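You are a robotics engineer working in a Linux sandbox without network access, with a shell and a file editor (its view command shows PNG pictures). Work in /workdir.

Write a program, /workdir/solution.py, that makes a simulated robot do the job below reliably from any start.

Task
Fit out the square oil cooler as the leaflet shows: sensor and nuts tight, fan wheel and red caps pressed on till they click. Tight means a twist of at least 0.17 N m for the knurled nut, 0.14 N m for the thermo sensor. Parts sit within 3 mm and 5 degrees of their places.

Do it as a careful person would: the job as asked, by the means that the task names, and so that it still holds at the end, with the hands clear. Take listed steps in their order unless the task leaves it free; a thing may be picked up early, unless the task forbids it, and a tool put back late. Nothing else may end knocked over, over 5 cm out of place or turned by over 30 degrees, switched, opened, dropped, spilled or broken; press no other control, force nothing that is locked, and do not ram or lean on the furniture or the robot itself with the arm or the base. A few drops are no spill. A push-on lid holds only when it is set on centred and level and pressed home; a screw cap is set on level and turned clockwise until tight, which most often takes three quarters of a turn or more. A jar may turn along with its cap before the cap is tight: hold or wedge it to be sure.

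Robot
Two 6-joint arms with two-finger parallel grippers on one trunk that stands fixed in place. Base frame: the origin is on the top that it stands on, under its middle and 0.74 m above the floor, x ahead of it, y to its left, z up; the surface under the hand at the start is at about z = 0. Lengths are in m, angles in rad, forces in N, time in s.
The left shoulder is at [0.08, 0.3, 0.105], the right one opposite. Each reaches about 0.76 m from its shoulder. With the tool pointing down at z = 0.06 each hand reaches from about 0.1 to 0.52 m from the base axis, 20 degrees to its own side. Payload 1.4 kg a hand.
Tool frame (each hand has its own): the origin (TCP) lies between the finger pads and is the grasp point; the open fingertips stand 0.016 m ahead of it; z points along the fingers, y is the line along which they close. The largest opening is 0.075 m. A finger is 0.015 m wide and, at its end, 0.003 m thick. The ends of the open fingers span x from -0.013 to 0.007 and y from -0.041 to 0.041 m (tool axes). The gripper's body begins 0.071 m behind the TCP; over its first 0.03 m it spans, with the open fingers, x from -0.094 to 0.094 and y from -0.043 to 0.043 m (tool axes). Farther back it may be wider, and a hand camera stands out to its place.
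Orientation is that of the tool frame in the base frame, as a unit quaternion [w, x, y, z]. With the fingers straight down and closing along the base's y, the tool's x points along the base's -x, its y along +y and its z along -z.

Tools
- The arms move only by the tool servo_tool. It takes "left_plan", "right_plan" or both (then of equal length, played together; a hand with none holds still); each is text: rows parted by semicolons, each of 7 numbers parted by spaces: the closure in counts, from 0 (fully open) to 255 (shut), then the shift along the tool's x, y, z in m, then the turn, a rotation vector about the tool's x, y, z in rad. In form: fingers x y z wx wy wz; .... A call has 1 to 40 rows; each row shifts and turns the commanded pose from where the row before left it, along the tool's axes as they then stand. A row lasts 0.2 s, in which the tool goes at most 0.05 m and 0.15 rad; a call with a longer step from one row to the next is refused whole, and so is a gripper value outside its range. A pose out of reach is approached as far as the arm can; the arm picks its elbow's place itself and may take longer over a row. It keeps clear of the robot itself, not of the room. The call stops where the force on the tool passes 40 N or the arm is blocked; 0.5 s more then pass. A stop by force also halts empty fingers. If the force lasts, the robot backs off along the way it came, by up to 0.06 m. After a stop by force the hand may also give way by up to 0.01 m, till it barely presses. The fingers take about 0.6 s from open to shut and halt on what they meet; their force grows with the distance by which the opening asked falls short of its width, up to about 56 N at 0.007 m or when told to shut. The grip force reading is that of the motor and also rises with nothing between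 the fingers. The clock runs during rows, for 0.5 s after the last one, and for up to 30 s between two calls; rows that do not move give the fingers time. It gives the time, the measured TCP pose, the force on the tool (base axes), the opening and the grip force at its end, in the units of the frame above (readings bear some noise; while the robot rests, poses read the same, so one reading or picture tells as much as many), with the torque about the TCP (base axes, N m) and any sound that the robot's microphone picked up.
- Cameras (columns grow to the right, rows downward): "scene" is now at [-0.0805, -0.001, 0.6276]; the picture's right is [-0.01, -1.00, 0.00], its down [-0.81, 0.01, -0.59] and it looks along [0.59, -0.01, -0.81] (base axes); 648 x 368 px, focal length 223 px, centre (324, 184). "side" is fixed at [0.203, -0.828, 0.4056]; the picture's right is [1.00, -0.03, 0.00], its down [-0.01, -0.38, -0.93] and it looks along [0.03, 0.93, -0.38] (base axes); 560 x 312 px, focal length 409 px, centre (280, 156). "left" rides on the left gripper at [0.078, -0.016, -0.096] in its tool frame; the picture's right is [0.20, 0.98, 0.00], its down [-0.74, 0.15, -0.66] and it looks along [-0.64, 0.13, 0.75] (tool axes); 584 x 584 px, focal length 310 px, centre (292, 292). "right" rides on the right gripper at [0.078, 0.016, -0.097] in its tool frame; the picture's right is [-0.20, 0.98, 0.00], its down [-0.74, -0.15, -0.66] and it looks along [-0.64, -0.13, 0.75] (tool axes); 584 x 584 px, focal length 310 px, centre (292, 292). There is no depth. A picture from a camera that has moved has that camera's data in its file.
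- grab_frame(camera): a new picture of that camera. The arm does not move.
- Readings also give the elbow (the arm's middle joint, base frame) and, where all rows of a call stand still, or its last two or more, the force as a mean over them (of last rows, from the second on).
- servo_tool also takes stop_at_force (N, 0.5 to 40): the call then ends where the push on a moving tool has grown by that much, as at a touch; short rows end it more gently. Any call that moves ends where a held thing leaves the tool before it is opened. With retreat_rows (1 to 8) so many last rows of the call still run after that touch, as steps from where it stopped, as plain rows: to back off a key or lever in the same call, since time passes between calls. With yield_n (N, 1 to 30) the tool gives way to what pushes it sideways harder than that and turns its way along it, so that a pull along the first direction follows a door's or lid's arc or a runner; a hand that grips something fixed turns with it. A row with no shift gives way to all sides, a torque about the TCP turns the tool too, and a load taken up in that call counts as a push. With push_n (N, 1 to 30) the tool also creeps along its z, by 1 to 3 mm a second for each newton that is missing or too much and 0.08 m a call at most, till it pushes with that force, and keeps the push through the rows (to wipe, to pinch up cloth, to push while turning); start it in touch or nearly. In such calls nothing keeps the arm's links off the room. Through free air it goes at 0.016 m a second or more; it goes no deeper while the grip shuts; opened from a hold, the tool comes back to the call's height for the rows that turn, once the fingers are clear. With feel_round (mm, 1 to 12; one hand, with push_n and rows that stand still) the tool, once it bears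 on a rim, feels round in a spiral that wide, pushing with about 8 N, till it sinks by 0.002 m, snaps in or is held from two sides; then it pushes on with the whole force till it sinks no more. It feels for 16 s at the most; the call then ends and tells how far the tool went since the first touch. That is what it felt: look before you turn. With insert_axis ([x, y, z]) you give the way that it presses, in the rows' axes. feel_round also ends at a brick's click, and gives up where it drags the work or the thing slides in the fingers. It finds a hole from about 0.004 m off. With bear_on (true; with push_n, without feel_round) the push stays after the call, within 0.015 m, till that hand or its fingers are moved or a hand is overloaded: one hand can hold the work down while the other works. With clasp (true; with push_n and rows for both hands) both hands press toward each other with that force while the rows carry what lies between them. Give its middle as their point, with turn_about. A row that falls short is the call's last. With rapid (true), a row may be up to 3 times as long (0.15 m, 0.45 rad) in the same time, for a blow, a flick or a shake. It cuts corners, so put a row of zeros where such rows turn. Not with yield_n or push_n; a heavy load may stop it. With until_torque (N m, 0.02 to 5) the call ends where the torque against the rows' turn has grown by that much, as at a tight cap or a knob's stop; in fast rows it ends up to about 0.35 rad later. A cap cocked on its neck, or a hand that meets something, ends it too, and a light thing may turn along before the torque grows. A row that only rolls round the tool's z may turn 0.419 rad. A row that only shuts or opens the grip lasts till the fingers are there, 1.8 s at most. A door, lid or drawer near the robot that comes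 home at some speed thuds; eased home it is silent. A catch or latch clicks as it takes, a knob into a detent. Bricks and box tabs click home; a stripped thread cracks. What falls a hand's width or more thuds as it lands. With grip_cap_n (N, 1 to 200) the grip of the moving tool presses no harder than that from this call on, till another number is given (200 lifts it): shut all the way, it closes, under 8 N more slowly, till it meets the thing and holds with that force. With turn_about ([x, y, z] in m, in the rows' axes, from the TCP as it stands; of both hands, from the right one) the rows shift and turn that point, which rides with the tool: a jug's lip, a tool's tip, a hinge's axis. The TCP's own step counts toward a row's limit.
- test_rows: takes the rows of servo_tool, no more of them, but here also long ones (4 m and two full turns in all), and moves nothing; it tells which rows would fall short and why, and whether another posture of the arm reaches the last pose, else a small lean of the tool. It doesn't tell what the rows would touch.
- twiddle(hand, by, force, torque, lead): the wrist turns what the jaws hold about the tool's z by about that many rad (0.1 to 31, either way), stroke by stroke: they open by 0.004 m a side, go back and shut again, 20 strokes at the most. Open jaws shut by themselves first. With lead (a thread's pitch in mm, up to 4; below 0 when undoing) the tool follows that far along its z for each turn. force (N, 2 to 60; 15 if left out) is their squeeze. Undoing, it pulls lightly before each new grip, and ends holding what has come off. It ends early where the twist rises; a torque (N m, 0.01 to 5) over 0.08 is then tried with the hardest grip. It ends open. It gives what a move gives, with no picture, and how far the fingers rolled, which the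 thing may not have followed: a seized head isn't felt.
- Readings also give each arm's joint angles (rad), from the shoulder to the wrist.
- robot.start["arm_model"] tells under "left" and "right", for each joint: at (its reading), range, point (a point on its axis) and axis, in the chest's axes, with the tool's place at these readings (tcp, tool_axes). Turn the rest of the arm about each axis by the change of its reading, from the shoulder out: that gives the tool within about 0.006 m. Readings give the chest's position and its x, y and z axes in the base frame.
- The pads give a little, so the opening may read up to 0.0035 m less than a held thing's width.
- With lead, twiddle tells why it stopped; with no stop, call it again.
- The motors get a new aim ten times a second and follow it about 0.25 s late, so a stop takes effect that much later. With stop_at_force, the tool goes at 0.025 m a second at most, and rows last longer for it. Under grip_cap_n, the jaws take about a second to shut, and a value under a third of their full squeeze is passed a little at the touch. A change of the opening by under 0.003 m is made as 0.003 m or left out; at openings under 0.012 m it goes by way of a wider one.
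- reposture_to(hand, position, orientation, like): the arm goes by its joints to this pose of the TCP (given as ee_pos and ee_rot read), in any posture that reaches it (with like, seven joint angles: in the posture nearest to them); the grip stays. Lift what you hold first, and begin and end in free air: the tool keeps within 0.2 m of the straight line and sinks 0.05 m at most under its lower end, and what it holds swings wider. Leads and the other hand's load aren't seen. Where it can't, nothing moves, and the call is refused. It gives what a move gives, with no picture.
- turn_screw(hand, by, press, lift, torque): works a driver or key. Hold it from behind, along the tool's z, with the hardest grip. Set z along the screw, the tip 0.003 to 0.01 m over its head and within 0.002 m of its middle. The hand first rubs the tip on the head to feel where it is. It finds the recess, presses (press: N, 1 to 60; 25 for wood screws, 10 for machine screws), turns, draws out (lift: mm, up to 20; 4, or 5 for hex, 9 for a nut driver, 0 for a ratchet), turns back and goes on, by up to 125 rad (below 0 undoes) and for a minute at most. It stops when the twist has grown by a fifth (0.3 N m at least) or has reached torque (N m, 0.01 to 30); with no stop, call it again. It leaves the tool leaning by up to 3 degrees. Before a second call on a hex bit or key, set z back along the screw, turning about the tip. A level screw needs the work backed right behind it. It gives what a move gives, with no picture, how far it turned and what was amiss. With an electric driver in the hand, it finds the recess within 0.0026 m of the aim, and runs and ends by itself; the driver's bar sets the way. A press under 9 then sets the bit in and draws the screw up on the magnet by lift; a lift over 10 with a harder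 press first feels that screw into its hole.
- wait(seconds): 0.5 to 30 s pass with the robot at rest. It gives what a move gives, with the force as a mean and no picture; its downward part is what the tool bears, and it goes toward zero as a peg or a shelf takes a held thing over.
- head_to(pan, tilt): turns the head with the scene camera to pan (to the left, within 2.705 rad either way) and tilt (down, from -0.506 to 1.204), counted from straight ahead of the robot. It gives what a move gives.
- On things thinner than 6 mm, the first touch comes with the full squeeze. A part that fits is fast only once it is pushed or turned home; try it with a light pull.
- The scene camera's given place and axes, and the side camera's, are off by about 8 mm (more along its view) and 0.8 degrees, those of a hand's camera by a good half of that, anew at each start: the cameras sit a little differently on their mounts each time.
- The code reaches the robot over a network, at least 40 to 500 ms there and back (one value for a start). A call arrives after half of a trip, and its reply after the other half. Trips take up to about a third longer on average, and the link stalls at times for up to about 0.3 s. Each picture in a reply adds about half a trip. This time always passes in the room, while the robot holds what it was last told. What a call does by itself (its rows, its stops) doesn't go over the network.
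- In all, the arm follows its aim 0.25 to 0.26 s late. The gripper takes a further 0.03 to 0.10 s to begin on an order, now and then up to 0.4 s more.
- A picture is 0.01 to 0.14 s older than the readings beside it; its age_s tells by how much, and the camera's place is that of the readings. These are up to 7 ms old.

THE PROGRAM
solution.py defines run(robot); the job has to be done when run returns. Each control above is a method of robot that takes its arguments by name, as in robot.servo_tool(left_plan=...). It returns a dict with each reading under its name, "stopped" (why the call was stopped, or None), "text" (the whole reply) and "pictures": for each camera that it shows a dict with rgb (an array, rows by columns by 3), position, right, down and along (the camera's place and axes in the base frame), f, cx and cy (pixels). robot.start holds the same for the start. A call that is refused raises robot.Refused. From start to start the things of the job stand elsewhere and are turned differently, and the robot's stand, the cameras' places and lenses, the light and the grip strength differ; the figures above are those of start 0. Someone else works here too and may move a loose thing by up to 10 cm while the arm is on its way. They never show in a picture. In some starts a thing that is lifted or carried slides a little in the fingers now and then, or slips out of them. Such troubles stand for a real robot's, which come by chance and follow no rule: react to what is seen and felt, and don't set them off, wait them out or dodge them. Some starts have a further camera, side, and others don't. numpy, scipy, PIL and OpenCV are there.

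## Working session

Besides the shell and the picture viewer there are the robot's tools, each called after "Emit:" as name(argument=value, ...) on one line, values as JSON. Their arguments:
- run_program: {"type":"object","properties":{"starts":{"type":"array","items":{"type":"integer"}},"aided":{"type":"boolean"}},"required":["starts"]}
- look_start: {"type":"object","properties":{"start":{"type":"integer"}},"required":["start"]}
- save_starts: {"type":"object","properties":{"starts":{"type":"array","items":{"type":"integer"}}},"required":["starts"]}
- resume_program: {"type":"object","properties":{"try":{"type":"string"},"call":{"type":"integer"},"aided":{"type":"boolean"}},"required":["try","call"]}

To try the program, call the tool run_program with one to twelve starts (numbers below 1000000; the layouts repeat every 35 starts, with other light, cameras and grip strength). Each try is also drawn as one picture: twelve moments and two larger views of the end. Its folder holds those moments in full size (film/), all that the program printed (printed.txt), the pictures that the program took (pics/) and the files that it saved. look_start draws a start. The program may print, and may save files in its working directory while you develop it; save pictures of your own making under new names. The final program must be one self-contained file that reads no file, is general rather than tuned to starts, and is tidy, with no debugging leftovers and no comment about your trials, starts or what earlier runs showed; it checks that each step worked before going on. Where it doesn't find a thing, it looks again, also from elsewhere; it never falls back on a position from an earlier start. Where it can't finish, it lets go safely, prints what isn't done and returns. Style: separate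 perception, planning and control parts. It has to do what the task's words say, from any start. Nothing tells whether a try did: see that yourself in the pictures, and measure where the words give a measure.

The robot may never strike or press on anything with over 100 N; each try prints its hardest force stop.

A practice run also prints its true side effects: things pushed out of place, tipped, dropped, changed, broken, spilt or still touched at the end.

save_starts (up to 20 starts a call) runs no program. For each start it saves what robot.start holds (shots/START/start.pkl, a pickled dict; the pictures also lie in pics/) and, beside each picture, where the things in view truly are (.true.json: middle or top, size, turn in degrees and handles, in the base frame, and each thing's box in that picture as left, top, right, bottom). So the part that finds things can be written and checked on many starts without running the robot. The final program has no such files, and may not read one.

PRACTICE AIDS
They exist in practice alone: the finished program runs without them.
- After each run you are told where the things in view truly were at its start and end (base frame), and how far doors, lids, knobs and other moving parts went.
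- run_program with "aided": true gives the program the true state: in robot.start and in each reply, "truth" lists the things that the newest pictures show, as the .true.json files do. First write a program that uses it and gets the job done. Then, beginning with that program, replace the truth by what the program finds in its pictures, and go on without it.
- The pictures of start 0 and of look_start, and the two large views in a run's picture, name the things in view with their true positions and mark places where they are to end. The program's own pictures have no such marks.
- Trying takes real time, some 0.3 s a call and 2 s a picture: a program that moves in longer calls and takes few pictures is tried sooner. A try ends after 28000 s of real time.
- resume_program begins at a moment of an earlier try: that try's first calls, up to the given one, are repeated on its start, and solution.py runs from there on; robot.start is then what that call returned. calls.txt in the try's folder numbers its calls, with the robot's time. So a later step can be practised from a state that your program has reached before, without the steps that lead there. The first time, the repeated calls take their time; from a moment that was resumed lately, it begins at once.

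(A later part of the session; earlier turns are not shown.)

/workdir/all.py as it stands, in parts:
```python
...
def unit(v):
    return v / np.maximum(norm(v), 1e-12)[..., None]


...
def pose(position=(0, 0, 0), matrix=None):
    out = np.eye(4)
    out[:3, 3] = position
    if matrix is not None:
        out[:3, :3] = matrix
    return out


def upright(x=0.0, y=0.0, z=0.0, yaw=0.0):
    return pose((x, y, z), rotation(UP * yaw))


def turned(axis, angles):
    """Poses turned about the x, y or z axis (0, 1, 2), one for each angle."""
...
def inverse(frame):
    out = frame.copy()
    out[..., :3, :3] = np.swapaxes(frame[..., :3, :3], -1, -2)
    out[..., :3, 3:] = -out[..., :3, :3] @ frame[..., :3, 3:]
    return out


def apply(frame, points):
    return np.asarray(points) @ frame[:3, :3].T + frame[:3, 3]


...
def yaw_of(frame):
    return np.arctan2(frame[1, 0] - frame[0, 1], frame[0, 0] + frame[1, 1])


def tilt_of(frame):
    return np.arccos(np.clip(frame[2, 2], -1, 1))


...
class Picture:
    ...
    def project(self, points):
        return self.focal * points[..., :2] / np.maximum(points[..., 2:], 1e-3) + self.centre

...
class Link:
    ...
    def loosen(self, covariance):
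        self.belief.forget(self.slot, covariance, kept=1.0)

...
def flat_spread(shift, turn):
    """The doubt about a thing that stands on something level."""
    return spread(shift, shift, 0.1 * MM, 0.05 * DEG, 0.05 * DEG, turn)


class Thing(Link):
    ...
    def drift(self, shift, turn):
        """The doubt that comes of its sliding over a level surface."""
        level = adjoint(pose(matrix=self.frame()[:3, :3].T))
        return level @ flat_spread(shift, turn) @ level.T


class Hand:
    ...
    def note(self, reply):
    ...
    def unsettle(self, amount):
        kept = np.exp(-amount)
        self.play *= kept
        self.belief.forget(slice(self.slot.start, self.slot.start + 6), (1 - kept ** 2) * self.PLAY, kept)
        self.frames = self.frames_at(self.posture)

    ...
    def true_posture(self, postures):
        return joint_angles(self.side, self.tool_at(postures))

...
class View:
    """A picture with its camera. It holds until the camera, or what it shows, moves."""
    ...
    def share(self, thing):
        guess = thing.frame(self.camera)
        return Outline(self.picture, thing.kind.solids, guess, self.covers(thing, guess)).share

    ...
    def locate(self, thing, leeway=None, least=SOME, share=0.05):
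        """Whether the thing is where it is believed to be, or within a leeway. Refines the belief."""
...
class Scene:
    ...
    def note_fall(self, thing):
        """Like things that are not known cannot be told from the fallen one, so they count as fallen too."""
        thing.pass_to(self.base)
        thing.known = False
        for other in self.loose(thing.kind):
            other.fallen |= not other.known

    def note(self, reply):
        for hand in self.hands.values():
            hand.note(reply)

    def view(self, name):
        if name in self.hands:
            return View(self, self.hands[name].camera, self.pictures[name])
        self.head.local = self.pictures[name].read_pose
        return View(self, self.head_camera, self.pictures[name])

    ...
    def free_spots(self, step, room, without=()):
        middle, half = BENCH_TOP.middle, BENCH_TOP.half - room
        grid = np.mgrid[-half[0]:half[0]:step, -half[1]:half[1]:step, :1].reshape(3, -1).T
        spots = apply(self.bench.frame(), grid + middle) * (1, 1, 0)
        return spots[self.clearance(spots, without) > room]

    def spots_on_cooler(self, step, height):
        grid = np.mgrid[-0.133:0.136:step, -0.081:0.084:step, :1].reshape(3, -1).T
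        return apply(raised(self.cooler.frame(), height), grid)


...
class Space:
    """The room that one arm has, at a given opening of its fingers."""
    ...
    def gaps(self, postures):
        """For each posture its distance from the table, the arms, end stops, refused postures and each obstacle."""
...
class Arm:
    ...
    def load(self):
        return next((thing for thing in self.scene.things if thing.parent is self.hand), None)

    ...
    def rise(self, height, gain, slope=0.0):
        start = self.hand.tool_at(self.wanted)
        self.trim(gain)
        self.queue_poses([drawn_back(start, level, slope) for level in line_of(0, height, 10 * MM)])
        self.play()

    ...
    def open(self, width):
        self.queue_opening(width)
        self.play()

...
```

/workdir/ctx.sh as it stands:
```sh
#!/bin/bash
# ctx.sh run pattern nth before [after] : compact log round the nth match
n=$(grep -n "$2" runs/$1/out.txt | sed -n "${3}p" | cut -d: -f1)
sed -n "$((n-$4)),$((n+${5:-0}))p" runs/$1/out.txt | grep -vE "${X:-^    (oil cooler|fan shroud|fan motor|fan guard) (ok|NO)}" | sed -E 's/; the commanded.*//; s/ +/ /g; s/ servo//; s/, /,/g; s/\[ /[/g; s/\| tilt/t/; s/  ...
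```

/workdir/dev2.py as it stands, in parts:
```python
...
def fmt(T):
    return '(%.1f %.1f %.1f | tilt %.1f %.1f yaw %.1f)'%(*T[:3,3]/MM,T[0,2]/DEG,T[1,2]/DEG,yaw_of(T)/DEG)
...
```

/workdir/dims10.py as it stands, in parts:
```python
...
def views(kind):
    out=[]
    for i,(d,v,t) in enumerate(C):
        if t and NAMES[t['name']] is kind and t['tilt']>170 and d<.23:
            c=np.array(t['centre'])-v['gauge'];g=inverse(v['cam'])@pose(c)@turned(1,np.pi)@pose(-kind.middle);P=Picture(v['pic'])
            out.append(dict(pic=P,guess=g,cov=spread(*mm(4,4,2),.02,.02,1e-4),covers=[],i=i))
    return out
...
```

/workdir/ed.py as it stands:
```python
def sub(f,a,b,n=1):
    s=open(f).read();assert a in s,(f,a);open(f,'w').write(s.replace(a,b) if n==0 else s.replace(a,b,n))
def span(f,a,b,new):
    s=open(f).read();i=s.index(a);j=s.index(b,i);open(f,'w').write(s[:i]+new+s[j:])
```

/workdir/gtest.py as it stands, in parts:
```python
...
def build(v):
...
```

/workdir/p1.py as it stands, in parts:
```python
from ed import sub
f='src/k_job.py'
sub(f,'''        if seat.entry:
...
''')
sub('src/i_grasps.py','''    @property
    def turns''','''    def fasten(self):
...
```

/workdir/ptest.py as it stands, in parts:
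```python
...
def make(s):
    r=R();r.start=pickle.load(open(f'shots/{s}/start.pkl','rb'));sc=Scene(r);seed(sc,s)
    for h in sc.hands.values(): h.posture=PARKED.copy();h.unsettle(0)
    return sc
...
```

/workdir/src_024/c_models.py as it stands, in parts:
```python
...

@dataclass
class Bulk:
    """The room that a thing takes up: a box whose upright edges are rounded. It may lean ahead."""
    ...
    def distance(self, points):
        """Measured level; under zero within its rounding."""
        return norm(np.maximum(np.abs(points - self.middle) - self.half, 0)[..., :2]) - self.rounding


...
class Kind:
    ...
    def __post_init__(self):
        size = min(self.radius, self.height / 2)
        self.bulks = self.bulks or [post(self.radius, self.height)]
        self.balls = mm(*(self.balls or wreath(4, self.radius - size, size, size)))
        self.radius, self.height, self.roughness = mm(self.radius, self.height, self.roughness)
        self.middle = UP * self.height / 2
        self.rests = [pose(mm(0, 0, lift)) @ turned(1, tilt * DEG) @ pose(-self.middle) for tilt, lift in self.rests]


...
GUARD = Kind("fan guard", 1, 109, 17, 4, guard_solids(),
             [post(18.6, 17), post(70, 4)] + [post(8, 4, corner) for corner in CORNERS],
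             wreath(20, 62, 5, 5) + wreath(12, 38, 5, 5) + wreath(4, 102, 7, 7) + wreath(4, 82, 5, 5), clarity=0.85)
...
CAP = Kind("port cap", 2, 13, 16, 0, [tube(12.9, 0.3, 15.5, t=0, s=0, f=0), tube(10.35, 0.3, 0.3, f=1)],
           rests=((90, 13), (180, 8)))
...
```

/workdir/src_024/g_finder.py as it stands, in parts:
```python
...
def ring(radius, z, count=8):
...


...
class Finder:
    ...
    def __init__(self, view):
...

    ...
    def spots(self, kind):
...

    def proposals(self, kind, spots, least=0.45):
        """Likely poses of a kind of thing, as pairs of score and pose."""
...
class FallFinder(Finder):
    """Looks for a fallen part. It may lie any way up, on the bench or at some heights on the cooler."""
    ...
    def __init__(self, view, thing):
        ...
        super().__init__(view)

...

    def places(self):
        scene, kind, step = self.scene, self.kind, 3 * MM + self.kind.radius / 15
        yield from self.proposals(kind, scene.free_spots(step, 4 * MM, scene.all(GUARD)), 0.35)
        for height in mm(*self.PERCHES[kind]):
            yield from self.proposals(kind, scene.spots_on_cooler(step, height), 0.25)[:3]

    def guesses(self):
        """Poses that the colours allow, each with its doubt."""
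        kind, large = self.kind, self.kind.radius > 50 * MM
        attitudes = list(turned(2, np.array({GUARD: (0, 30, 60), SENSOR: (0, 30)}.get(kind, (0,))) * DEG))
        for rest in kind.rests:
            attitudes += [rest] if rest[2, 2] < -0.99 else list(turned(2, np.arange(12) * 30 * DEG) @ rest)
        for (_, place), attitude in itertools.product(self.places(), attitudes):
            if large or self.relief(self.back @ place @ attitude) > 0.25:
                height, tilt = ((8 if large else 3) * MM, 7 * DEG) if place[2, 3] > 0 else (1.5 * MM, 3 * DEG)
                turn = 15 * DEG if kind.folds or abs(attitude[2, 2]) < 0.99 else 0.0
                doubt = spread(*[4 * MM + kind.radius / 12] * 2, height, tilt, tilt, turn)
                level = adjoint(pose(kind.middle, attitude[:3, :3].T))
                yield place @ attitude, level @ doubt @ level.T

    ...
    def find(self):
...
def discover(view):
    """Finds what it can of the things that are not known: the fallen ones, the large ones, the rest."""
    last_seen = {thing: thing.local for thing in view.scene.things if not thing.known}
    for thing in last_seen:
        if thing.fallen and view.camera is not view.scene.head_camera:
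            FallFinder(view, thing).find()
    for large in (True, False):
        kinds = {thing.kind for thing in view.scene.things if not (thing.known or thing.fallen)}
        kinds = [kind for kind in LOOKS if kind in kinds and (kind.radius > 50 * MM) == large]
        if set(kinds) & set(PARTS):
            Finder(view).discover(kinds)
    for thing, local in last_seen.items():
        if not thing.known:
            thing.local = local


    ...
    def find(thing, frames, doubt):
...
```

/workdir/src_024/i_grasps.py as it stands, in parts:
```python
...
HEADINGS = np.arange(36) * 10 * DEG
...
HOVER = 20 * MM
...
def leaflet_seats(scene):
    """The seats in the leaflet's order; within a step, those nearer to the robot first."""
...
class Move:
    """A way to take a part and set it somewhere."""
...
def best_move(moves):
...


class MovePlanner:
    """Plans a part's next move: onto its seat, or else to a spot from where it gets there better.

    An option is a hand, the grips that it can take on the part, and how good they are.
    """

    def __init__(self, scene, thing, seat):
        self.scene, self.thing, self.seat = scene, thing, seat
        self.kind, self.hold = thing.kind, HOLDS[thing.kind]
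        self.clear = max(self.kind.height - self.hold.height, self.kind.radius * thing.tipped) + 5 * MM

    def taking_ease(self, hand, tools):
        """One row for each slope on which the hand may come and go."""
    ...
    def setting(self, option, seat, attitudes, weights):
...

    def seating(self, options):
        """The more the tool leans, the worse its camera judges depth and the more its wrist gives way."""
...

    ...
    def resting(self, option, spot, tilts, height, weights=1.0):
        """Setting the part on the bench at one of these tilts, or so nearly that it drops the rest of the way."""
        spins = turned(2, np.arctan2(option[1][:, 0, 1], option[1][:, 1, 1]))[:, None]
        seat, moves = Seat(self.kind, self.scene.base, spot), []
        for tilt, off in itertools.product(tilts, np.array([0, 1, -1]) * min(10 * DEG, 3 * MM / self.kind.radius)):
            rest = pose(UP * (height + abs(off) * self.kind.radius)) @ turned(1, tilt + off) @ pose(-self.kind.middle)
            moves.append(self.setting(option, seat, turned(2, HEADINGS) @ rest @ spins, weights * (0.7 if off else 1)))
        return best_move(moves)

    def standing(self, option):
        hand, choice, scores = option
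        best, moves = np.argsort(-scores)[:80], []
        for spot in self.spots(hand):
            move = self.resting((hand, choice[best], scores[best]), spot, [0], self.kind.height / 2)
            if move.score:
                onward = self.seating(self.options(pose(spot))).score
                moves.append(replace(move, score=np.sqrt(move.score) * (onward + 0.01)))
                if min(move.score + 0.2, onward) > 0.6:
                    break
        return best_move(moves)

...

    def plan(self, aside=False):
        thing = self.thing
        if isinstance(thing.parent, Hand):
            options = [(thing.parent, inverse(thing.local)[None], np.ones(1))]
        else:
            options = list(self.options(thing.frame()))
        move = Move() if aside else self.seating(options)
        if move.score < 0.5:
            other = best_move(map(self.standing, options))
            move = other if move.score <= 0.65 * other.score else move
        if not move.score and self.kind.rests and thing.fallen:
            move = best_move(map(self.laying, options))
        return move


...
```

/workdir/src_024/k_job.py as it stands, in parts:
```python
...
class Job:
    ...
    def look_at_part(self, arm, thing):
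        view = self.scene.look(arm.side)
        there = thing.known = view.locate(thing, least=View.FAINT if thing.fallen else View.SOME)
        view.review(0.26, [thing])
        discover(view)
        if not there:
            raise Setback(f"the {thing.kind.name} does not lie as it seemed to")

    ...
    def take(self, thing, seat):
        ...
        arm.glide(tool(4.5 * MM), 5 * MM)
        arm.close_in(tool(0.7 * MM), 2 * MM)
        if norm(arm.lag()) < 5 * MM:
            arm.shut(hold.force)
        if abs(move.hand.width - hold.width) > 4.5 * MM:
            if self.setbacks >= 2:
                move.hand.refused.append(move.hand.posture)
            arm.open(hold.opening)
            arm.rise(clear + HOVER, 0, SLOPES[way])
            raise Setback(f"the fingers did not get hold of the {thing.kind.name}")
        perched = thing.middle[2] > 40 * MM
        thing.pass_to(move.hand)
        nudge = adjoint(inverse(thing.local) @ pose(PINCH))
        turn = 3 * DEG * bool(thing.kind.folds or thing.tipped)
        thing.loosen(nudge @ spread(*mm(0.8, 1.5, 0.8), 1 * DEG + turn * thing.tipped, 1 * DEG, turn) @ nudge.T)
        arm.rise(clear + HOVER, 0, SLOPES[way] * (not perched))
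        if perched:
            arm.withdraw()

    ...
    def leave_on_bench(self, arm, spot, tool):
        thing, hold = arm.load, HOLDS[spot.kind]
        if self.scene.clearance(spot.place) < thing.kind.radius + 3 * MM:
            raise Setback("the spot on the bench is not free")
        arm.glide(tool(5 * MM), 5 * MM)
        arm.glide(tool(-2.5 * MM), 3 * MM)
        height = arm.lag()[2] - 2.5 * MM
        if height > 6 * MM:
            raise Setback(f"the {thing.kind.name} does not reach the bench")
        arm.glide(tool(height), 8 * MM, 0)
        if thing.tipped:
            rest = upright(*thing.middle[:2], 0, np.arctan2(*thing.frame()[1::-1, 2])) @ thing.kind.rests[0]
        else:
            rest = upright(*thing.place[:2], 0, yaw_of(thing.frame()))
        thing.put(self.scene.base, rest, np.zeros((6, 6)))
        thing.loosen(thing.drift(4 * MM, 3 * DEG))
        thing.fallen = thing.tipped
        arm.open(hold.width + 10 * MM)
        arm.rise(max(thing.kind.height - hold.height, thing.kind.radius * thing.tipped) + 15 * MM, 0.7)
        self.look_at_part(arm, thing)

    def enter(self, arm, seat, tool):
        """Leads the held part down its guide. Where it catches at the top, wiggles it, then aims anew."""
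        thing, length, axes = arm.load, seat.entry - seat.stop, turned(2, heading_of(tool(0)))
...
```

```bash
cd /workdir && for d in runs/01[4-9]_* runs/02[0-4]_*; do if [ -f $d/printed.txt ] && ! grep -q "^DROP" $d/out.txt 2>/dev/null; then n=$(grep "slipped" $d/printed.txt | sed 's/Setback: the //; s/ slipped.*//' | tr '\n' ','); f=$(grep -cE "fitted out" $d/printed.txt); nf=$(grep -cE "Not fitted" $d/printed.txt); [ $((f+nf)) -gt 0 ] && echo -n "${d#runs/}:$f:$n  "; fi; done; echo; for r in 024_start65 024_start66 024_start67; do grep -B2 -A40 "slipped" runs/$r/out.txt | grep -E "slipped|FALLFIND.*T[0-9]|left the|leaves" | cut -c1-200; done; cat show.py
```

```text
016_start3:1:Trying again: the fan shroud,  019_start0:1:  019_start1:1:  019_start11:1:  019_start19:1:  019_start7:1:Trying again: the fan wheel,  020_start12:1:knurled nut,  020_start14:1:  020_start27:1:  020_start29:1:  020_start6:1:  020_start8:1:  020_start9:1:knurled nut,  021_start51:1:  021_start54:1:  021_start57:1:  021_start58:1:  021_start59:1:  021_start60:1:  021_start65:1:  021_start66:1:knurled nut,  021_start67:0:rubber spacer,knurled nut,  021_start68:1:  021_start69:1:  024_start26:1:  024_start28:1:  024_start54:1:  024_start65:1:thermo sensor,fan shroud,fan motor,  024_start66:1:knurled nut,  024_start67:1:knurled nut,  024_start69:1:  
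#31 t82 l servo 5  p [453.7 245.1  65.6] F [-0.2, 0.5, -0.4] [-0.03, 0.04, -0.01] w 0.0 44.4 ['stopped in row 5 (left hand): the held thing left the tool; the commanded pose is now the measured one']
PRINT Setback: the thermo sensor slipped out of the fingers.
    FALLFIND thermo sensor (447.7 243.9 -0.2 | tilt -0.2 -0.5 yaw 3.4) [448. 244.  17.] T1 True true [447. 244.] z[ 0. 35.] tilt 0 yaw -117.0 cpu 2.6
    FALLFIND thermo sensor (447.3 243.6 -0.0 | tilt 0.7 -0.2 yaw 3.5) [448. 244.  17.] T1 True true [447. 244.] z[ 0. 35.] tilt 0 yaw -117.0 cpu 6.4
#264 t482 l servo 5  p [118.7 629.3 100.9] F [0.6, -0.9, -2.2] [0.04, -0.01, 0.02] w 0.0 7.4 ['stopped in row 5 (left hand): the held thing left the tool; the commanded pose is now the measured one']
PRINT Setback: the fan shroud slipped out of the fingers.
    FALLFIND fan shroud (185.7 580.2 0.9 | tilt -0.1 -0.1 yaw 54.2) [186. 580.  31.] T0 True true [186. 580.] z[ 0. 60.] tilt 0 yaw 144.0 cpu 1.3
    FALLFIND fan shroud (185.2 578.9 0.9 | tilt 0.1 0.2 yaw 54.4) [185. 579.  31.] T0 True true [186. 580.] z[ 0. 60.] tilt 0 yaw 144.0 cpu 1.1
#303 t547 l servo 18  p [493.4 459.5 114.5] F [-1.5, -1.1, -1.4] [0.04, 0.0, -0.04] w 6.0 0.1 ['stopped in row 5 (left hand): the held thing left the tool; the commanded pose is now the measured one']
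PRINT Setback: the fan motor slipped out of the fingers.
    FALLFIND fan motor (500.4 460.2 -1.3 | tilt 1.1 -0.7 yaw -0.0) [501. 460.  19.] T1 True true [499. 460.] z[ 0. 40.] tilt 0 yaw -106.0 cpu 8.5
    FALLFIND fan motor (500.1 460.6 -1.1 | tilt 0.0 -0.4 yaw -0.0) [500. 460.  19.] T0 True true [499. 460.] z[ 0. 40.] tilt 0 yaw -106.0 cpu 3.9
#375 t662 r servo 4  p [477.4 -53.2  63.8] F [0.1, 0.2, -0.1] [0.03, -0.06, -0.03] w 1.0 0.1 ['stopped in row 4 (right hand): the held thing left the tool; the commanded pose is now the measured one']
PRINT Setback: the knurled nut slipped out of the fingers.
    FALLFIND knurled nut (478.7 -56.7 -0.1 | tilt 0.6 1.1 yaw -0.0) [479. -57.   8.] T1 True true [480. -57.] z[ 0. 16.] tilt 0 yaw -31.0 cpu 1.9
    FALLFIND knurled nut (479.9 -55.6 -1.2 | tilt -0.7 -0.3 yaw 0.0) [480. -56.   7.] T1 True true [480. -57.] z[ 0. 16.] tilt 0 yaw -31.0 cpu 1.9
#583 t1155 r servo 20  p [ 318.4 -109.6   90.9] F [1.1, 0.7, 0.4] [-0.02, 0.0, -0.04] w 0.0 12.2 ['stopped in row 10 (right hand): the held thing left the tool; the commanded pose is now the measured 
PRINT Setback: the knurled nut slipped out of the fingers.
    FALLFIND knurled nut (374.3 -155.4 12.1 | tilt 39.9 -41.1 yaw -45.7) [ 380. -161.   12.] T88 True true [ 380. -159.] z[-4. 28.] tilt 90 yaw 45.0 cpu 2.8
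    FALLFIND knurled nut (374.6 -153.4 10.8 | tilt 39.2 -41.6 yaw -46.2) [ 380. -159.   10.] T94 True true [ 380. -159.] z[-4. 28.] tilt 90 yaw 45.0 cpu 2.0
"""show.py run view[,view..] [scale] [radius]: outlines as believed after the view"""
from dev2 import *
K={k.name:k for k in KINDS}
V_=pickle.load(open(f'runs/{sys.argv[1]}/views.pkl','rb'));ims=[]
sc=float(sys.argv[3]) if len(sys.argv)>3 else 1.5
for i in map(int,sys.argv[2].split(',')):
    v=V_[i];pic=Picture(v['pic']);best={}
    for f in v['fits']:
        if f['share']>0.03 and (f['kind'] not in best or f['support']>best[f['kind']]['support']): best[f['kind']]=f
    items=[(K[f['kind']].solids,f['frame'],[(K[n].solids,T) for n,T in f['others']]+[(gripper_blocks(v['hands'][v['name']][1]),f['tool'])]) for f in best.values()] if not os.environ.get('RAW') else []
    ims.append(draw(pic,items,sc,crop=(300,300,float(sys.argv[4])) if len(sys.argv)>4 else None))
mont(ims,int(os.environ.get('C',2)),rot=True)
```

```bash
cd /workdir && grep -nE "FALLFIND port cap \(" runs/024_start18/out.txt | sed -E 's/.*\] T([0-9]+) .* true (\[[^]]*\]).* tilt ([0-9]+).*/\1\/\3/' | tr '\n' ' '; echo; grep -B8 -E "FALLFIND port cap \(.* T[0-9] .*tilt 180" runs/024_start18/out.txt | grep -E "pic|FALLFIND" | cut -c1-150; C=3 python3 show.py 024_start18 32,33,58 2 110
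```

```text
2/180 179/180 177/180 179/180 174/180 177/180 178/180 179/180 178/180 178/180 179/180 0/180 179/180 91/90 1/180 89/90 178/180 178/180 179/180 179/180 179/180 179/180 1/180 177/180 2/180 179/180 180/180 1/180 
#113 pic right view 31
    FALLFIND port cap (456.3 -18.4 -0.6 | tilt 0.2 -1.6 yaw -0.0) [456. -19.   7.] T2 True true [458. -21.] z[ 0. 16.] tilt 180 yaw -53.0 cpu 0.8
    FALLFIND port cap (457.6 -20.0 15.4 | tilt -0.3 1.1 yaw -144.1) [458. -20.   7.] T179 True true [458. -21.] z[ 0. 16.] tilt 180 yaw -53.0 cpu 1.0
#175 pic right view 49
    FALLFIND port cap (457.8 -20.0 -0.5 | tilt -0.2 -0.4 yaw 0.0) [458. -20.   7.] T0 True true [458. -21.] z[ 0. 16.] tilt 180 yaw -53.0 cpu 1.2
#196 pic right view 53
    FALLFIND port cap (345.8 -76.2 12.6 | tilt 6.0 57.0 yaw 83.9) [347. -68.  12.] T91 True true [347. -69.] z[-3. 30.] tilt 90 yaw 174.0 cpu 1.9
    FALLFIND port cap (457.5 -20.7 -0.8 | tilt 0.7 0.4 yaw 0.0) [458. -21.   7.] T1 True true [458. -21.] z[ 0. 16.] tilt 180 yaw -53.0 cpu 1.0
    FALLFIND port cap none true [458. -21.] z[ 0. 16.] tilt 180 yaw -53.0 cpu 1.3
#253 pic left view 69
    FALLFIND port cap (457.1 -20.2 0.0 | tilt 1.1 0.9 yaw -0.0) [457. -20.   8.] T1 True true [458. -21.] z[ 0. 16.] tilt 180 yaw -53.0 cpu 0.8
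#265 pic right view 72
    FALLFIND port cap (458.2 -19.8 -0.5 | tilt -0.5 -2.3 yaw 0.0) [458. -20.   8.] T2 True true [458. -21.] z[ 0. 16.] tilt 180 yaw -53.0 cpu 0.8
    FALLFIND port cap (458.2 -20.0 15.0 | tilt 0.2 0.3 yaw 91.2) [458. -20.   7.] T180 True true [458. -21.] z[ 0. 16.] tilt 180 yaw -53.0 cpu 0.7
#280 pic right view 77
    FALLFIND port cap (457.9 -20.8 -1.0 | tilt 0.6 -0.7 yaw 0.0) [458. -21.   7.] T1 True true [458. -21.] z[ 0. 16.] tilt 180 yaw -53.0 cpu 0.9
```

View /workdir/v/a.png

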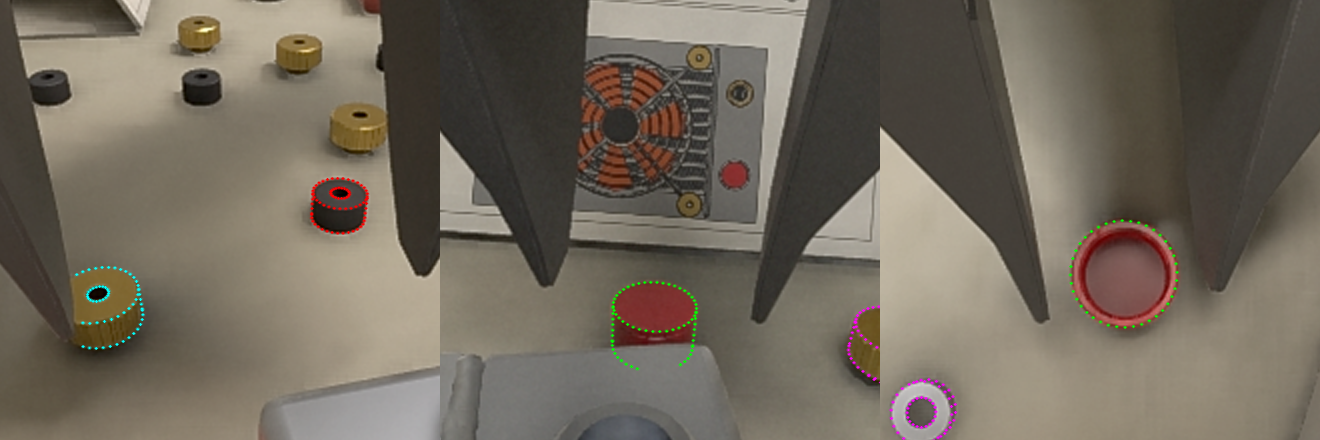

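```bash
cd /workdir && export X="^    .* (ok|NO) sup"; W=200 ./ctx.sh 024_start18 "would go no" 1 6 0; W=200 ./ctx.sh 024_start18 "would go no" 3 5 0;echo; W=200 ./ctx.sh 024_start66 "would go no" 1 6 6; echo; W=200 ./ctx.sh 024_start69 "would go no" 1 6 6; cat > t6.py <<'E'
from ptest import *
for run,s in (('024_start18',18),('024_start66',66),('024_start69',69)):
  sc=make(s%35);calls=pickle.load(open(f'runs/{run}/calls.pkl','rb'))
  for n,name,k,r,aims in calls:
    if 'out of reach' in r['text']:
        side='left' if 'left_plan' in k else 'right';h=sc.hands[side];sc.note(r);q=h.posture
        print(run,n,side,q,'true',h.true_posture(q),'gaps',Space(sc,h).gaps(q[None])[0,:12]*1e3)
E
python3 t6.py
```

```text
 FOUND rubber spacer (250.0 146.2 45.1 t 0.0 -0.0 yaw -19.0) true [251. 146.] z[45. 57.] tilt 180
 FOUND rubber spacer (391.4 173.4 45.1 t 0.0 -0.0 yaw 50.6) true [392. 173.] z[45. 57.] tilt 180
TAKE rubber spacer (146.8 344.4 -0.0 t -0.0 0.0 yaw 0.1) real 3985 cpu 387
PLAN left score 0.51 lean 5 RELAY [391. 316. -0.] cpu 0.9
#1308 r 16 p [292.3 -300.3 274.1] F [-0.2,1.9,-2.4] w 36.1 0.0 
#1309 l 15 p [150.8 353. 83.1] F [1.6,-0.4,2.3] w 35.7 0.0 ["left hand out of reach,approached as far as the arm can: row 14 (row 14: the arm would meet the robot's body; short by 0.022 m and 0.017 ra
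PRINT Setback: the arm would go no farther.
 lag [-0.6 1. -5.3]
#1316 r 1 p [292.4 -300.4 275.1] F [-0.2,0.5,-0.9] w 36.1 0.1 
TAKE rubber spacer (146.8 344.4 -0.0 t -0.0 0.0 yaw 0.1) real 4004 cpu 390
PLAN left score 0.49 lean 0 RELAY [391. 316. -0.] cpu 0.9
#1317 l 9 p [145.3 362.4 75.4] F [1.1,0.6,0.7] w 35.7 0.1 ["left hand out of reach,approached as far as the arm can: row 7 (row 7: the arm would meet the robot's body; short by 0.007 m and 0.035 rad)"
PRINT Setback: the arm would go no farther.

#84 view 17#85 l 4 p [196.4 263.3 96.3] F [0.2,1.0,1.4] w 0.0 0.1  lag [0.2 -0.9 2.5]
#86 l 3 p [196.4 263.3 96.2] F [1.0,0.6,1.1] w 0.0 0.0 ["left hand out of reach,approached as far as the arm can: row 1 (row 1: the arm would meet the robot's body; short by 0.003 m and 0.0 rad)"]
PRINT Setback: the arm would go no farther.
#87 l 1 p [196.4 263.8 96.2] F [0.5,-1.0,1.5] w 36.0 0.0 
#88 l 7 p [196.5 264.6 151.2] F [-0.5,0.4,-1.9] w 36.0 0.0  lag [0.3 0.7 -4.8]
#89 r 1 p [292.4 -299.5 278.6] F [-0.4,0.6,-0.3] w 75.0 0.1 
PRESS port cap
#90 l 9 p [196.6 265.5 112. ] F [2.7,0.4,1.2] w 0.0 10.8 

#154 l 1 p [199.8 283.8 151.9] F [-2.8,-1.0,-1.8] w 18.7 15.9  lag [-6.4 2. -2. ]
#155 l 2 p [195.8 283. 155.8] F [2.9,0.6,0.6] w 18.7 16.2  lag [7.3 -1.3 1.6]
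SLACK 3.4
#156 l 16 p [196.9 284.1 102.7] F [1.8,-0.6,1.0] w 18.7 16.6 ["left hand out of reach,approached as far as the arm can: row 12 (row 12: the arm would meet the robot's body; short by 0.003 m and 0.0 ra
PRINT Setback: the arm would go no farther.
#157 l 8 p [196.6 284.6 179.6] F [-1.6,-0.8,-2.0] w 18.7 16.0  lag [-0.8 0.7 -3.2]
#158 r 1 p [291.4 -301.6 275.3] F [-0.4,0.0,-0.4] w 36.9 0.0 
PLAN left score 0.50 lean 12 seat [-72. -72. 45.] cpu 3.5
#159 l 5 p [198.5 282.9 181.1] F [-2.2,-0.2,-2.0] w 18.7 16.6 
#160 view 33
024_start18 1309 left [ 0.31 -0.68  0.85  1.28 -0.05  0.81] true [ 0.32 -0.68  0.86  1.28 -0.06  0.81] gaps [ 64.85 424.85  43.96 124.34 195.74 176.48 141.06   9.89  63.12 489.41 469.3  192.13]
024_start18 1313 left [ 0.01 -0.67  0.9   1.21 -0.07  0.82] true [ 0.01 -0.68  0.91  1.2  -0.07  0.82] gaps [ 51.79 463.94  46.47 162.31 215.03 215.58 180.15  14.33  65.86 498.74 463.73 193.04]
024_start18 1317 left [ 0.15 -0.63  0.89  1.3   0.08  0.97] true [ 0.16 -0.64  0.9   1.29  0.07  0.97] gaps [ 56.72 446.74  54.9  117.16 207.81 199.43 163.71   5.61  48.98 500.86 481.24 166.8 ]
024_start18 1321 left [ 0.11 -0.81  0.85  1.22  0.12  0.48] true [ 0.11 -0.81  0.86  1.21  0.12  0.48] gaps [ 78.45 452.72  15.86 156.65 204.33 202.93 164.49  14.81  87.73 502.35 477.49 201.4 ]
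024_start18 1325 left [ 0.14 -0.66  0.89  1.25  0.07  0.75] true [ 0.14 -0.66  0.9   1.24  0.07  0.75] gaps [ 56.74 448.26  42.45 142.58 207.82 200.33 164.83  11.5   57.99 501.62 481.28 190.46]
024_start18 1329 left [-0.34 -0.39  0.87  1.31  0.22  0.64] true [-0.34 -0.39  0.88  1.31  0.22  0.64] gaps [ 54.01 441.8   34.91 109.11 226.55 229.13 199.67   8.11  50.26 476.46 434.22 209.01]
024_start66 86 left [-0.27 -0.56  0.76  1.15  0.02 -0.04] true [-0.28 -0.57  0.76  1.15  0.02 -0.04] gaps [ 79.31 424.2   12.82 188.79 222.68 232.15 205.47  17.7  116.04 483.46 455.2  273.3 ]
024_start69 156 left [-0.21 -0.56  0.73  1.19  0.08  0.  ] true [-0.21 -0.57  0.74  1.19  0.08 -0.  ] gaps [ 84.96 457.42   7.97 168.76 229.98 234.89 204.77  24.64 118.04 498.43 470.19 326.72]
```

```bash
cd /workdir && cat fset.py gtest.py | cut -c1-330; grep "FALLFIND fan guard" runs/024_start20/out.txt | head -2;  grep "FALLFIND fan motor" runs/024_start21/out.txt | head -2
```

```text
"""collects test cases for the fall finder -> fset.pkl"""
from dev2 import *
import collections
rng=np.random.default_rng(0);cases=[]
for s in (15,17,18,21,9):
    V=pickle.load(open(f'runs/020_start{s}/views.pkl','rb'));G=collections.defaultdict(list);gauge=np.zeros(3)
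    for i,v in enumerate(V):
        if v['name']=='scene' or i<8: continue
        d=[np.r_[np.array(t['centre'][:2])-T[:2,3],0] for n,T in v['things'] for t in v['truth'] if n=='oil cooler' and 'oil cooler' in t['name']]
        gauge=d[0] if d else gauge;v['gauge']=gauge;v['id']=f'{s}:{i}';v['s']=s;P=Picture(v['pic']);q,w,F=v['hands'][v['name']]
        held=any(f['held'] for f in v['fits']);v['fits']=None
        if w>.034 and not held: G['any',int(F[2,3]>.12),0].append((0,v,None))
        for t in v['truth']:
            k=NAMES.get(t['name'])
            if k not in (NUT,CAP,SPACER,SENSOR,MOTOR): continue
            c=np.array(t['centre'])-gauge;p=apply(inverse(v['cam']),c)
            if held and norm(c-apply(F,PINCH))<.025: continue
            if c[2]>.03 and t['tilt']<20 and not(k is NUT and c[2]<.06): continue
            if p[2]>0 and norm(p)<.36 and P.contains(P.project(p),45) and not hidden([(gripper_blocks(w),F)],c[None],v['cam'][:3,3])[0]:
                G[k.name,round(t['tilt']/45),tuple(np.round(c/.04)) if t['tilt']>20 or c[2]>.03 else 0].append((norm(p),v,t))
    for key,l in G.items():
        l.sort(key=lambda x:x[0]);n=7 if key[0]=='any' else 3
        for j in np.unique(np.linspace(0,len(l)-1,n).astype(int)): cases.append(l[j])
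pickle.dump(cases,open('fset.pkl','wb'))
print(collections.Counter((t and t['name'],t and round(t['tilt']/45)) for _,_,t in cases))
"""fall finder test on fset.pkl"""
import os;os.environ['OMP_NUM_THREADS']=os.environ['OPENBLAS_NUM_THREADS']='1'
from dev2 import *
import copy,collections
from multiprocessing import Pool
cv2.setNumThreads(1)
class R: pass
C=pickle.load(open('fset.pkl','rb'));B={};KN={k.name:k for k in KINDS}
def build(v):
    s=v.get('run',f'020_start{v["s"]}')
    if s not in B:
        r=R();r.start=pickle.load(open(f'runs/{s}/start.pkl','rb'));B[s]=Scene(r);B[s].robot=None
    sc=copy.deepcopy(B[s],{id(k):k for k in KINDS});sc.base.belief.covariance*=.01;sc.note(v['reply'])
    for h,H in sc.hands.items():
        F=v['hands'][h][2];H.faults[6]=H.faults[6]@FINGERS_AHEAD@inverse(H.frame())@F@inverse(FINGERS_AHEAD);H.frames=H.frames_at(H.posture)
        if h==v['name']: H.camera.local=inverse(F)@v['cam']
    for n,T in v['things']:
        k=KN[n];t=[x for x in sc.all(k) if not x.known][0]
        if T[2,3]>.04 and sc.cooler.known: t.put(sc.cooler,inverse(sc.cooler.frame())@T,flat_spread(.5*MM,0))
        else: t.put(sc.base,T,flat_spread(2*MM,.5*DEG))
    sc.pictures[v['name']]=Picture(v['pic']);return sc,sc.view(v['name'])
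def case(i,kind=None):
    d,v,t=C[i];sc,view=build(v);c=None
    if t:
        kind=NAMES[t['name']];c=np.array(t['centre'])-v['gauge'];x=min(sc.all(kind),key=lambda x:norm(x.middle-c) if x.known else .04)
    else:
        x=min(sc.all(kind),key=lambda x:view.share(x) if x.known else -1)
        if x.known and view.share(x)>0: return None
    sc.note_fall(x);return sc,view,x,c
def crop(i,items=(),r=.04,at=None):
    d,v,t=C[i];P=Picture(v['pic']);p=apply(inverse(v['cam']),np.array(t['centre'])-v['gauge'] if at is None else at);u=P.project(p).clip(0,580);n=min(r/norm(p)*P.focal,150)
    im=cv2.resize(draw(P,items,4,crop=(*u,n)),(200,200),interpolation=cv2.INTER_AREA)[::-1,::-1].copy();cv2.putText(im,f'{i} T{t and t["tilt"]} d{norm(p):.2f}',(2,12),0,.45,(0,255,255),1);return im
def one(job):
    i,kn=job;d,v,t=C[i];q=case(i,KN.get(kn))
    if not q: return None
    sc,view,x,c=q;t0=time.process_time();FallFinder(view,x).find();dt=time.process_time()-t0;im=None
    if x.known:
        near=min([a for a in v['truth'] if NAMES.get(a['name']) is x.kind],key=lambda a:norm(np.array(a['centre'])-v['gauge']-x.middle),default=None)
        e=norm(np.array(near['centre'])-v['gauge']-x.middle) if near else 1
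        if t: e=norm(c-x.middle)
        dt_=abs(tilt_of(x.frame())/DEG-near['tilt']) if near else 0
        if x.kind is SPACER and near: dt_=min(dt_,abs(180-tilt_of(x.frame())/DEG-near['tilt']))
        res='false' if e>.025 else 'tilt' if dt_>20 else 'ok'
        im=crop(i,[(x.kind.solids,x.frame(view.camera))],at=x.middle)
    else: res='none';e=0;im=t and crop(i)
    if im is not None: cv2.putText(im,res+' '+x.kind.name.split()[1]+(' %d z%d'%(tilt_of(x.frame())/DEG,x.middle[2]*1e3) if x.known else ''),(2,194),0,.45,(0,255,255),1)
    return i,x.kind.name,t and t['tilt'],d,res,e,dt,im
if __name__=='__main__':
    ks=[k for k in (NUT,CAP,SPACER,SENSOR,MOTOR) if len(sys.argv)<2 or k.name.split()[1] in sys.argv[1]]
    J=[(i,None) for i,c in enumerate(C) if c[2] and NAMES[c[2]['name']] in ks]+[(i,k.name) for i,c in enumerate(C) if not c[2] for k in ks]
    A=[a for a in Pool(2).map(one,J,4) if a];G=collections.defaultdict(collections.Counter)
    for i,n,T,d,res,e,dt,im in A: G[n,-1 if T is None else round(T/45)*45,'far' if d>.2 else 'near'][res]+=1
    for k in sorted(G): print(k,dict(G[k]))
    print('cpu',np.mean([a[6] for a in A]),np.max([a[6] for a in A]),collections.Counter((a[2] is None,a[4]) for a in A))
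    bad=[a[7] for a in A if a[7] is not None and a[4]!='ok']
    if bad: mont(bad[:54],9)
    FALLFIND fan guard none true [281. -91.] z[-1. 68.] tilt 14 yaw 179.0 cpu 2.4
    FALLFIND fan guard none true [281. -91.] z[-1. 68.] tilt 14 yaw 179.0 cpu 3.3
    FALLFIND fan motor none true [325.  62.] z[ 60. 116.] tilt 15 yaw -101.0 cpu 7.6
    FALLFIND fan motor none true [325.  62.] z[ 60. 116.] tilt 15 yaw -101.0 cpu 14.5
```

```bash
cd /workdir && python3 - <<'E'
from ed import *
f='src/g_finder.py'
sub(f,"""    def places(self):
        scene, kind, step = self.scene, self.kind, 3 * MM + self.kind.radius / 15
        yield from self.proposals(kind, scene.free_spots(step, 4 * MM, scene.all(GUARD)), 0.35)
        for height in mm(*self.PERCHES[kind]):
            yield from self.proposals(kind, scene.spots_on_cooler(step, height), 0.25)[:3]
""","""    def leaning(self, frame):
        \"\"\"How a part that seems to lie flat on the bench may instead lean on the cooler.\"\"\"
        spot, eye, steps = frame[:3, 3], inverse(self.back)[:3, 3], ring(10, 0, 24)
        hinge = np.cross(UP, unit(steps[self.scene.cooler.distance(spot + steps).argmax()]))
        for tilt in (13 * DEG, 27 * DEG):
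            lift = 0.85 * self.kind.radius * np.sin(tilt)
            yield pose(spot + lift * (eye - spot) / eye[2], Rotation.from_rotvec(tilt * hinge).as_matrix() @ frame[:3, :3])

    def places(self):
        scene, kind, step = self.scene, self.kind, 3 * MM + self.kind.radius / 15
        for _, frame in self.proposals(kind, scene.free_spots(step, 4 * MM, scene.all(GUARD)), 0.35):
            yield frame
            if kind.large and scene.cooler.distance(frame[:3, 3]) < kind.radius + 20 * MM:
                yield from self.leaning(frame)
        for height in mm(*self.PERCHES[kind]):
            yield from (frame for _, frame in self.proposals(kind, scene.spots_on_cooler(step, height), 0.25)[:3])
""")
sub(f,"kind, large = self.kind, self.kind.radius > 50 * MM","kind = self.kind")
sub(f,"for (_, place), attitude in","for place, attitude in")
sub(f,"if large or self.relief","if kind.large or self.relief")
sub(f,"((8 if large else 3) * MM","((8 if kind.large else 3) * MM")
sub(f,"(kind.radius > 50 * MM) == large","kind.large == large")
f='src/c_models.py'
sub(f,"""        self.middle = UP * self.height / 2
        self.rests = [pose(mm(0, 0, lift)) @ turned(1, tilt * DEG) @ pose(-self.middle) for tilt, lift in self.rests]
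""","""        self.middle, self.large = UP * self.height / 2, self.radius > 50 * MM
        self.rests = [pose(mm(0, 0, lift)) @ turned(1, tilt * DEG) @ pose(-self.middle) for tilt, lift in self.rests]

    def settled(self, frame):
        \"\"\"How it comes to lie on the bench when it is let go in this pose.\"\"\"
        if tilt_of(frame) < 30 * DEG or not self.rests:
            return upright(*frame[:2, 3], 0, yaw_of(frame))
        rest = min(self.rests, key=lambda rest: abs(tilt_of(rest) - tilt_of(frame)))
        return upright(*apply(frame, self.middle)[:2], 0, np.arctan2(frame[1, 2], frame[0, 2])) @ rest
""")
f='src/k_job.py'
span(f,"        if thing.tipped:\n            rest = upright","        arm.open(hold.width + 10 * MM)","""        thing.put(self.scene.base, thing.kind.settled(thing.frame()), np.zeros((6, 6)))
        thing.loosen(thing.drift(4 * MM, 3 * DEG))
""")
sub(f,"""thing.kind.radius * thing.tipped) + 15 * MM, 0.7)
        self.look_at_part(arm, thing)
""","""thing.kind.radius * thing.tipped) + 15 * MM, 0.7)
        thing.glimpsed = thing.fallen
        if not thing.fallen:
            self.look_at_part(arm, thing)
""")
sub(f,"""        there = thing.known = view.locate(thing, least=View.FAINT if thing.fallen else View.SOME)
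""","""        there = view.locate(thing, least=View.FAINT if thing.fallen else View.SOME)
        there = thing.known = there or thing.fallen and view.share(thing) < 0.6
""")
sub(f,"""            arm.rise(clear + HOVER, 0, SLOPES[way])
            raise""","""            arm.rise(clear + HOVER, 0, SLOPES[way])
            thing.glimpsed = thing.fallen
            raise""")
f='src/i_grasps.py'
span(f,"        for tilt, off in itertools.product(tilts, np.array([0, 1, -1])","    def standing","""        offs = np.array([0, 1, -1]) * min(10 * DEG, 3 * MM / self.kind.radius)
        for tilt, off in itertools.product(tilts, offs):
            lift = height + abs(off) * self.kind.radius + self.drop
            rest = pose(UP * lift) @ turned(1, tilt + off) @ pose(-self.kind.middle)
            moves.append(self.setting(option, seat, turned(2, HEADINGS) @ rest @ spins, weights * (0.7 if off else 1)))
        return best_move(moves)

""")
sub(f,"""    def __init__(self, scene, thing, seat):
        self.scene, self.thing, self.seat = scene, thing, seat
        self.kind, self.hold""","""    def __init__(self, scene, thing, seat, drop=0.0):
        self.scene, self.thing, self.seat, self.drop = scene, thing, seat, drop
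        self.kind, self.hold""")
sub(f,"""    An option is a hand, the grips that it can take on the part, and how good they are.
""","""    An option is a hand, the grips that it can take on the part, and how good they are. The drop is
    how far above the bench a part is let go that sits so badly in the fingers that it cannot reach it.
""")
span(f,"    def plan(self, aside=False):","@dataclass\nclass Swing","""    def freeing(self, option):
        \"\"\"Carrying a part, upside down as it is, to where there is room to turn it over.\"\"\"
        return best_move(self.resting(option, spot, [np.pi], self.kind.height / 2)
                         for spot in itertools.islice(self.spots(option[0]), 2))

    def plan(self, aside=False):
        thing, held = self.thing, isinstance(self.thing.parent, Hand)
        options = [(thing.parent, inverse(thing.local)[None], np.ones(1))] if held else list(self.options(thing.frame()))
        move = Move() if aside else self.seating(options)
        if move.score < 0.5:
            other = best_move(map(self.standing, options))
            move = other if move.score <= 0.65 * other.score else move
        for way in (self.laying, self.freeing):
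            if not move.score and self.kind.rests and thing.fallen:
                move = best_move(map(way, options))
        if not move.score and held and self.drop < 12 * MM:
            move = MovePlanner(self.scene, thing, self.seat, self.drop + 5 * MM).plan(aside=True)
        return move


""")
E
python3 -c "import lib" && cat > t7.py <<'E'
from gtest import *
V=pickle.load(open('runs/024_start20/views.pkl','rb'));n=0
for i,v in list(enumerate(V))[-85::6]:
    v['run']='024_start20';v['s']=20;sc,view=build(v);x=sc.all(GUARD)[0];sc.note_fall(x);t0=time.time();FallFinder(view,x).find()
    print(i,x.known and fmt(x.frame()),'%.1f'%(time.time()-t0),Picture(v['pic']).project(apply(inverse(v['cam']),mm(281,-91,30))))
del V
V=pickle.load(open('runs/024_start18/views.pkl','rb'));v=V[33];v['run']='024_start18';v['s']=18;sc,view=build(v)
for h in sc.hands.values(): h.posture=PARKED.copy();h.unsettle(0)
x=max(sc.all(CAP),key=lambda t:tilt_of(t.frame()));x.fallen=True;seat=leaflet_seats(sc)[1]
for _ in range(4):
    t0=time.time();m=MovePlanner(sc,x,seat).plan();print(fmt(x.frame()),m.score,m.hand.side,m.seat.place,tilt_of(m.attitude)/DEG,180-tilt_of(x.frame()@m.grip)/DEG,time.time()-t0)
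    x.put(m.hand,inverse(m.grip),flat_spread(0,0));m=MovePlanner(sc,x,seat).plan()
    if m.seat is seat: break
    x.put(sc.base,x.kind.settled(m.seat.frame()@m.attitude),flat_spread(0,0))
E
python3 t7.py
```

```text
100 (280.6 -90.7 25.3 | tilt 7.4 -11.6 yaw -2.3) 6.5 [172.94 213.29]
106 False 8.6 [274.32 337.93]
112 (278.6 -90.7 26.6 | tilt 6.8 -11.6 yaw -2.9) 7.5 [206.27 264.87]
118 False 1.3 [645.95 -75.08]
124 (279.5 -89.2 25.9 | tilt 7.4 -10.6 yaw -2.3) 6.8 [296.1  223.44]
130 (278.8 -90.3 24.3 | tilt 6.9 -11.0 yaw -2.8) 9.4 [313.9  279.77]
136 False 4.4 [551.63 244.7 ]
142 (280.1 -87.6 26.0 | tilt 6.9 -11.9 yaw -2.4) 6.6 [298.1  244.61]
148 (279.8 -87.9 25.2 | tilt 6.9 -11.8 yaw -2.4) 6.9 [274.22 122.11]
154 False 0.8 [  45817.56 -134656.21]
160 (279.4 -88.9 26.2 | tilt 6.1 -12.1 yaw -2.9) 5.3 [423.88 174.47]
166 False 0.8 [ -14266.53 -133015.48]
172 (279.4 -88.1 25.4 | tilt 7.4 -11.3 yaw -2.4) 9.0 [258.47 198.95]
178 False 1.0 [176.64 -71.67]
184 False 2.8 [ 1681.33 -1091.57]
(457.3 -20.1 15.5 | tilt -0.6 -0.9 yaw 109.5) 0.6857252490632412 right [ 0.16 -0.   -0.  ] 180.0 9.420076536658172 2.1953697204589844
(163.9 -1.1 16.0 | tilt 0.0 0.0 yaw 0.0) 0.10384017426610652 left [ 0.41  0.35 -0.  ] 100.0 50.0 4.399245977401733
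(413.5 357.2 13.0 | tilt -0.0 -57.3 yaw -90.0) 0.42676007976826735 left [ 0.19  0.04 -0.  ] 10.000000000000012 45.0 5.5113232135772705
(354.1 507.9 0.0 | tilt 0.0 0.0 yaw 120.0) 0.7520047043014197 left [ 0.11 -0.04  0.05] 0.0 0.0 0.44934654235839844
```

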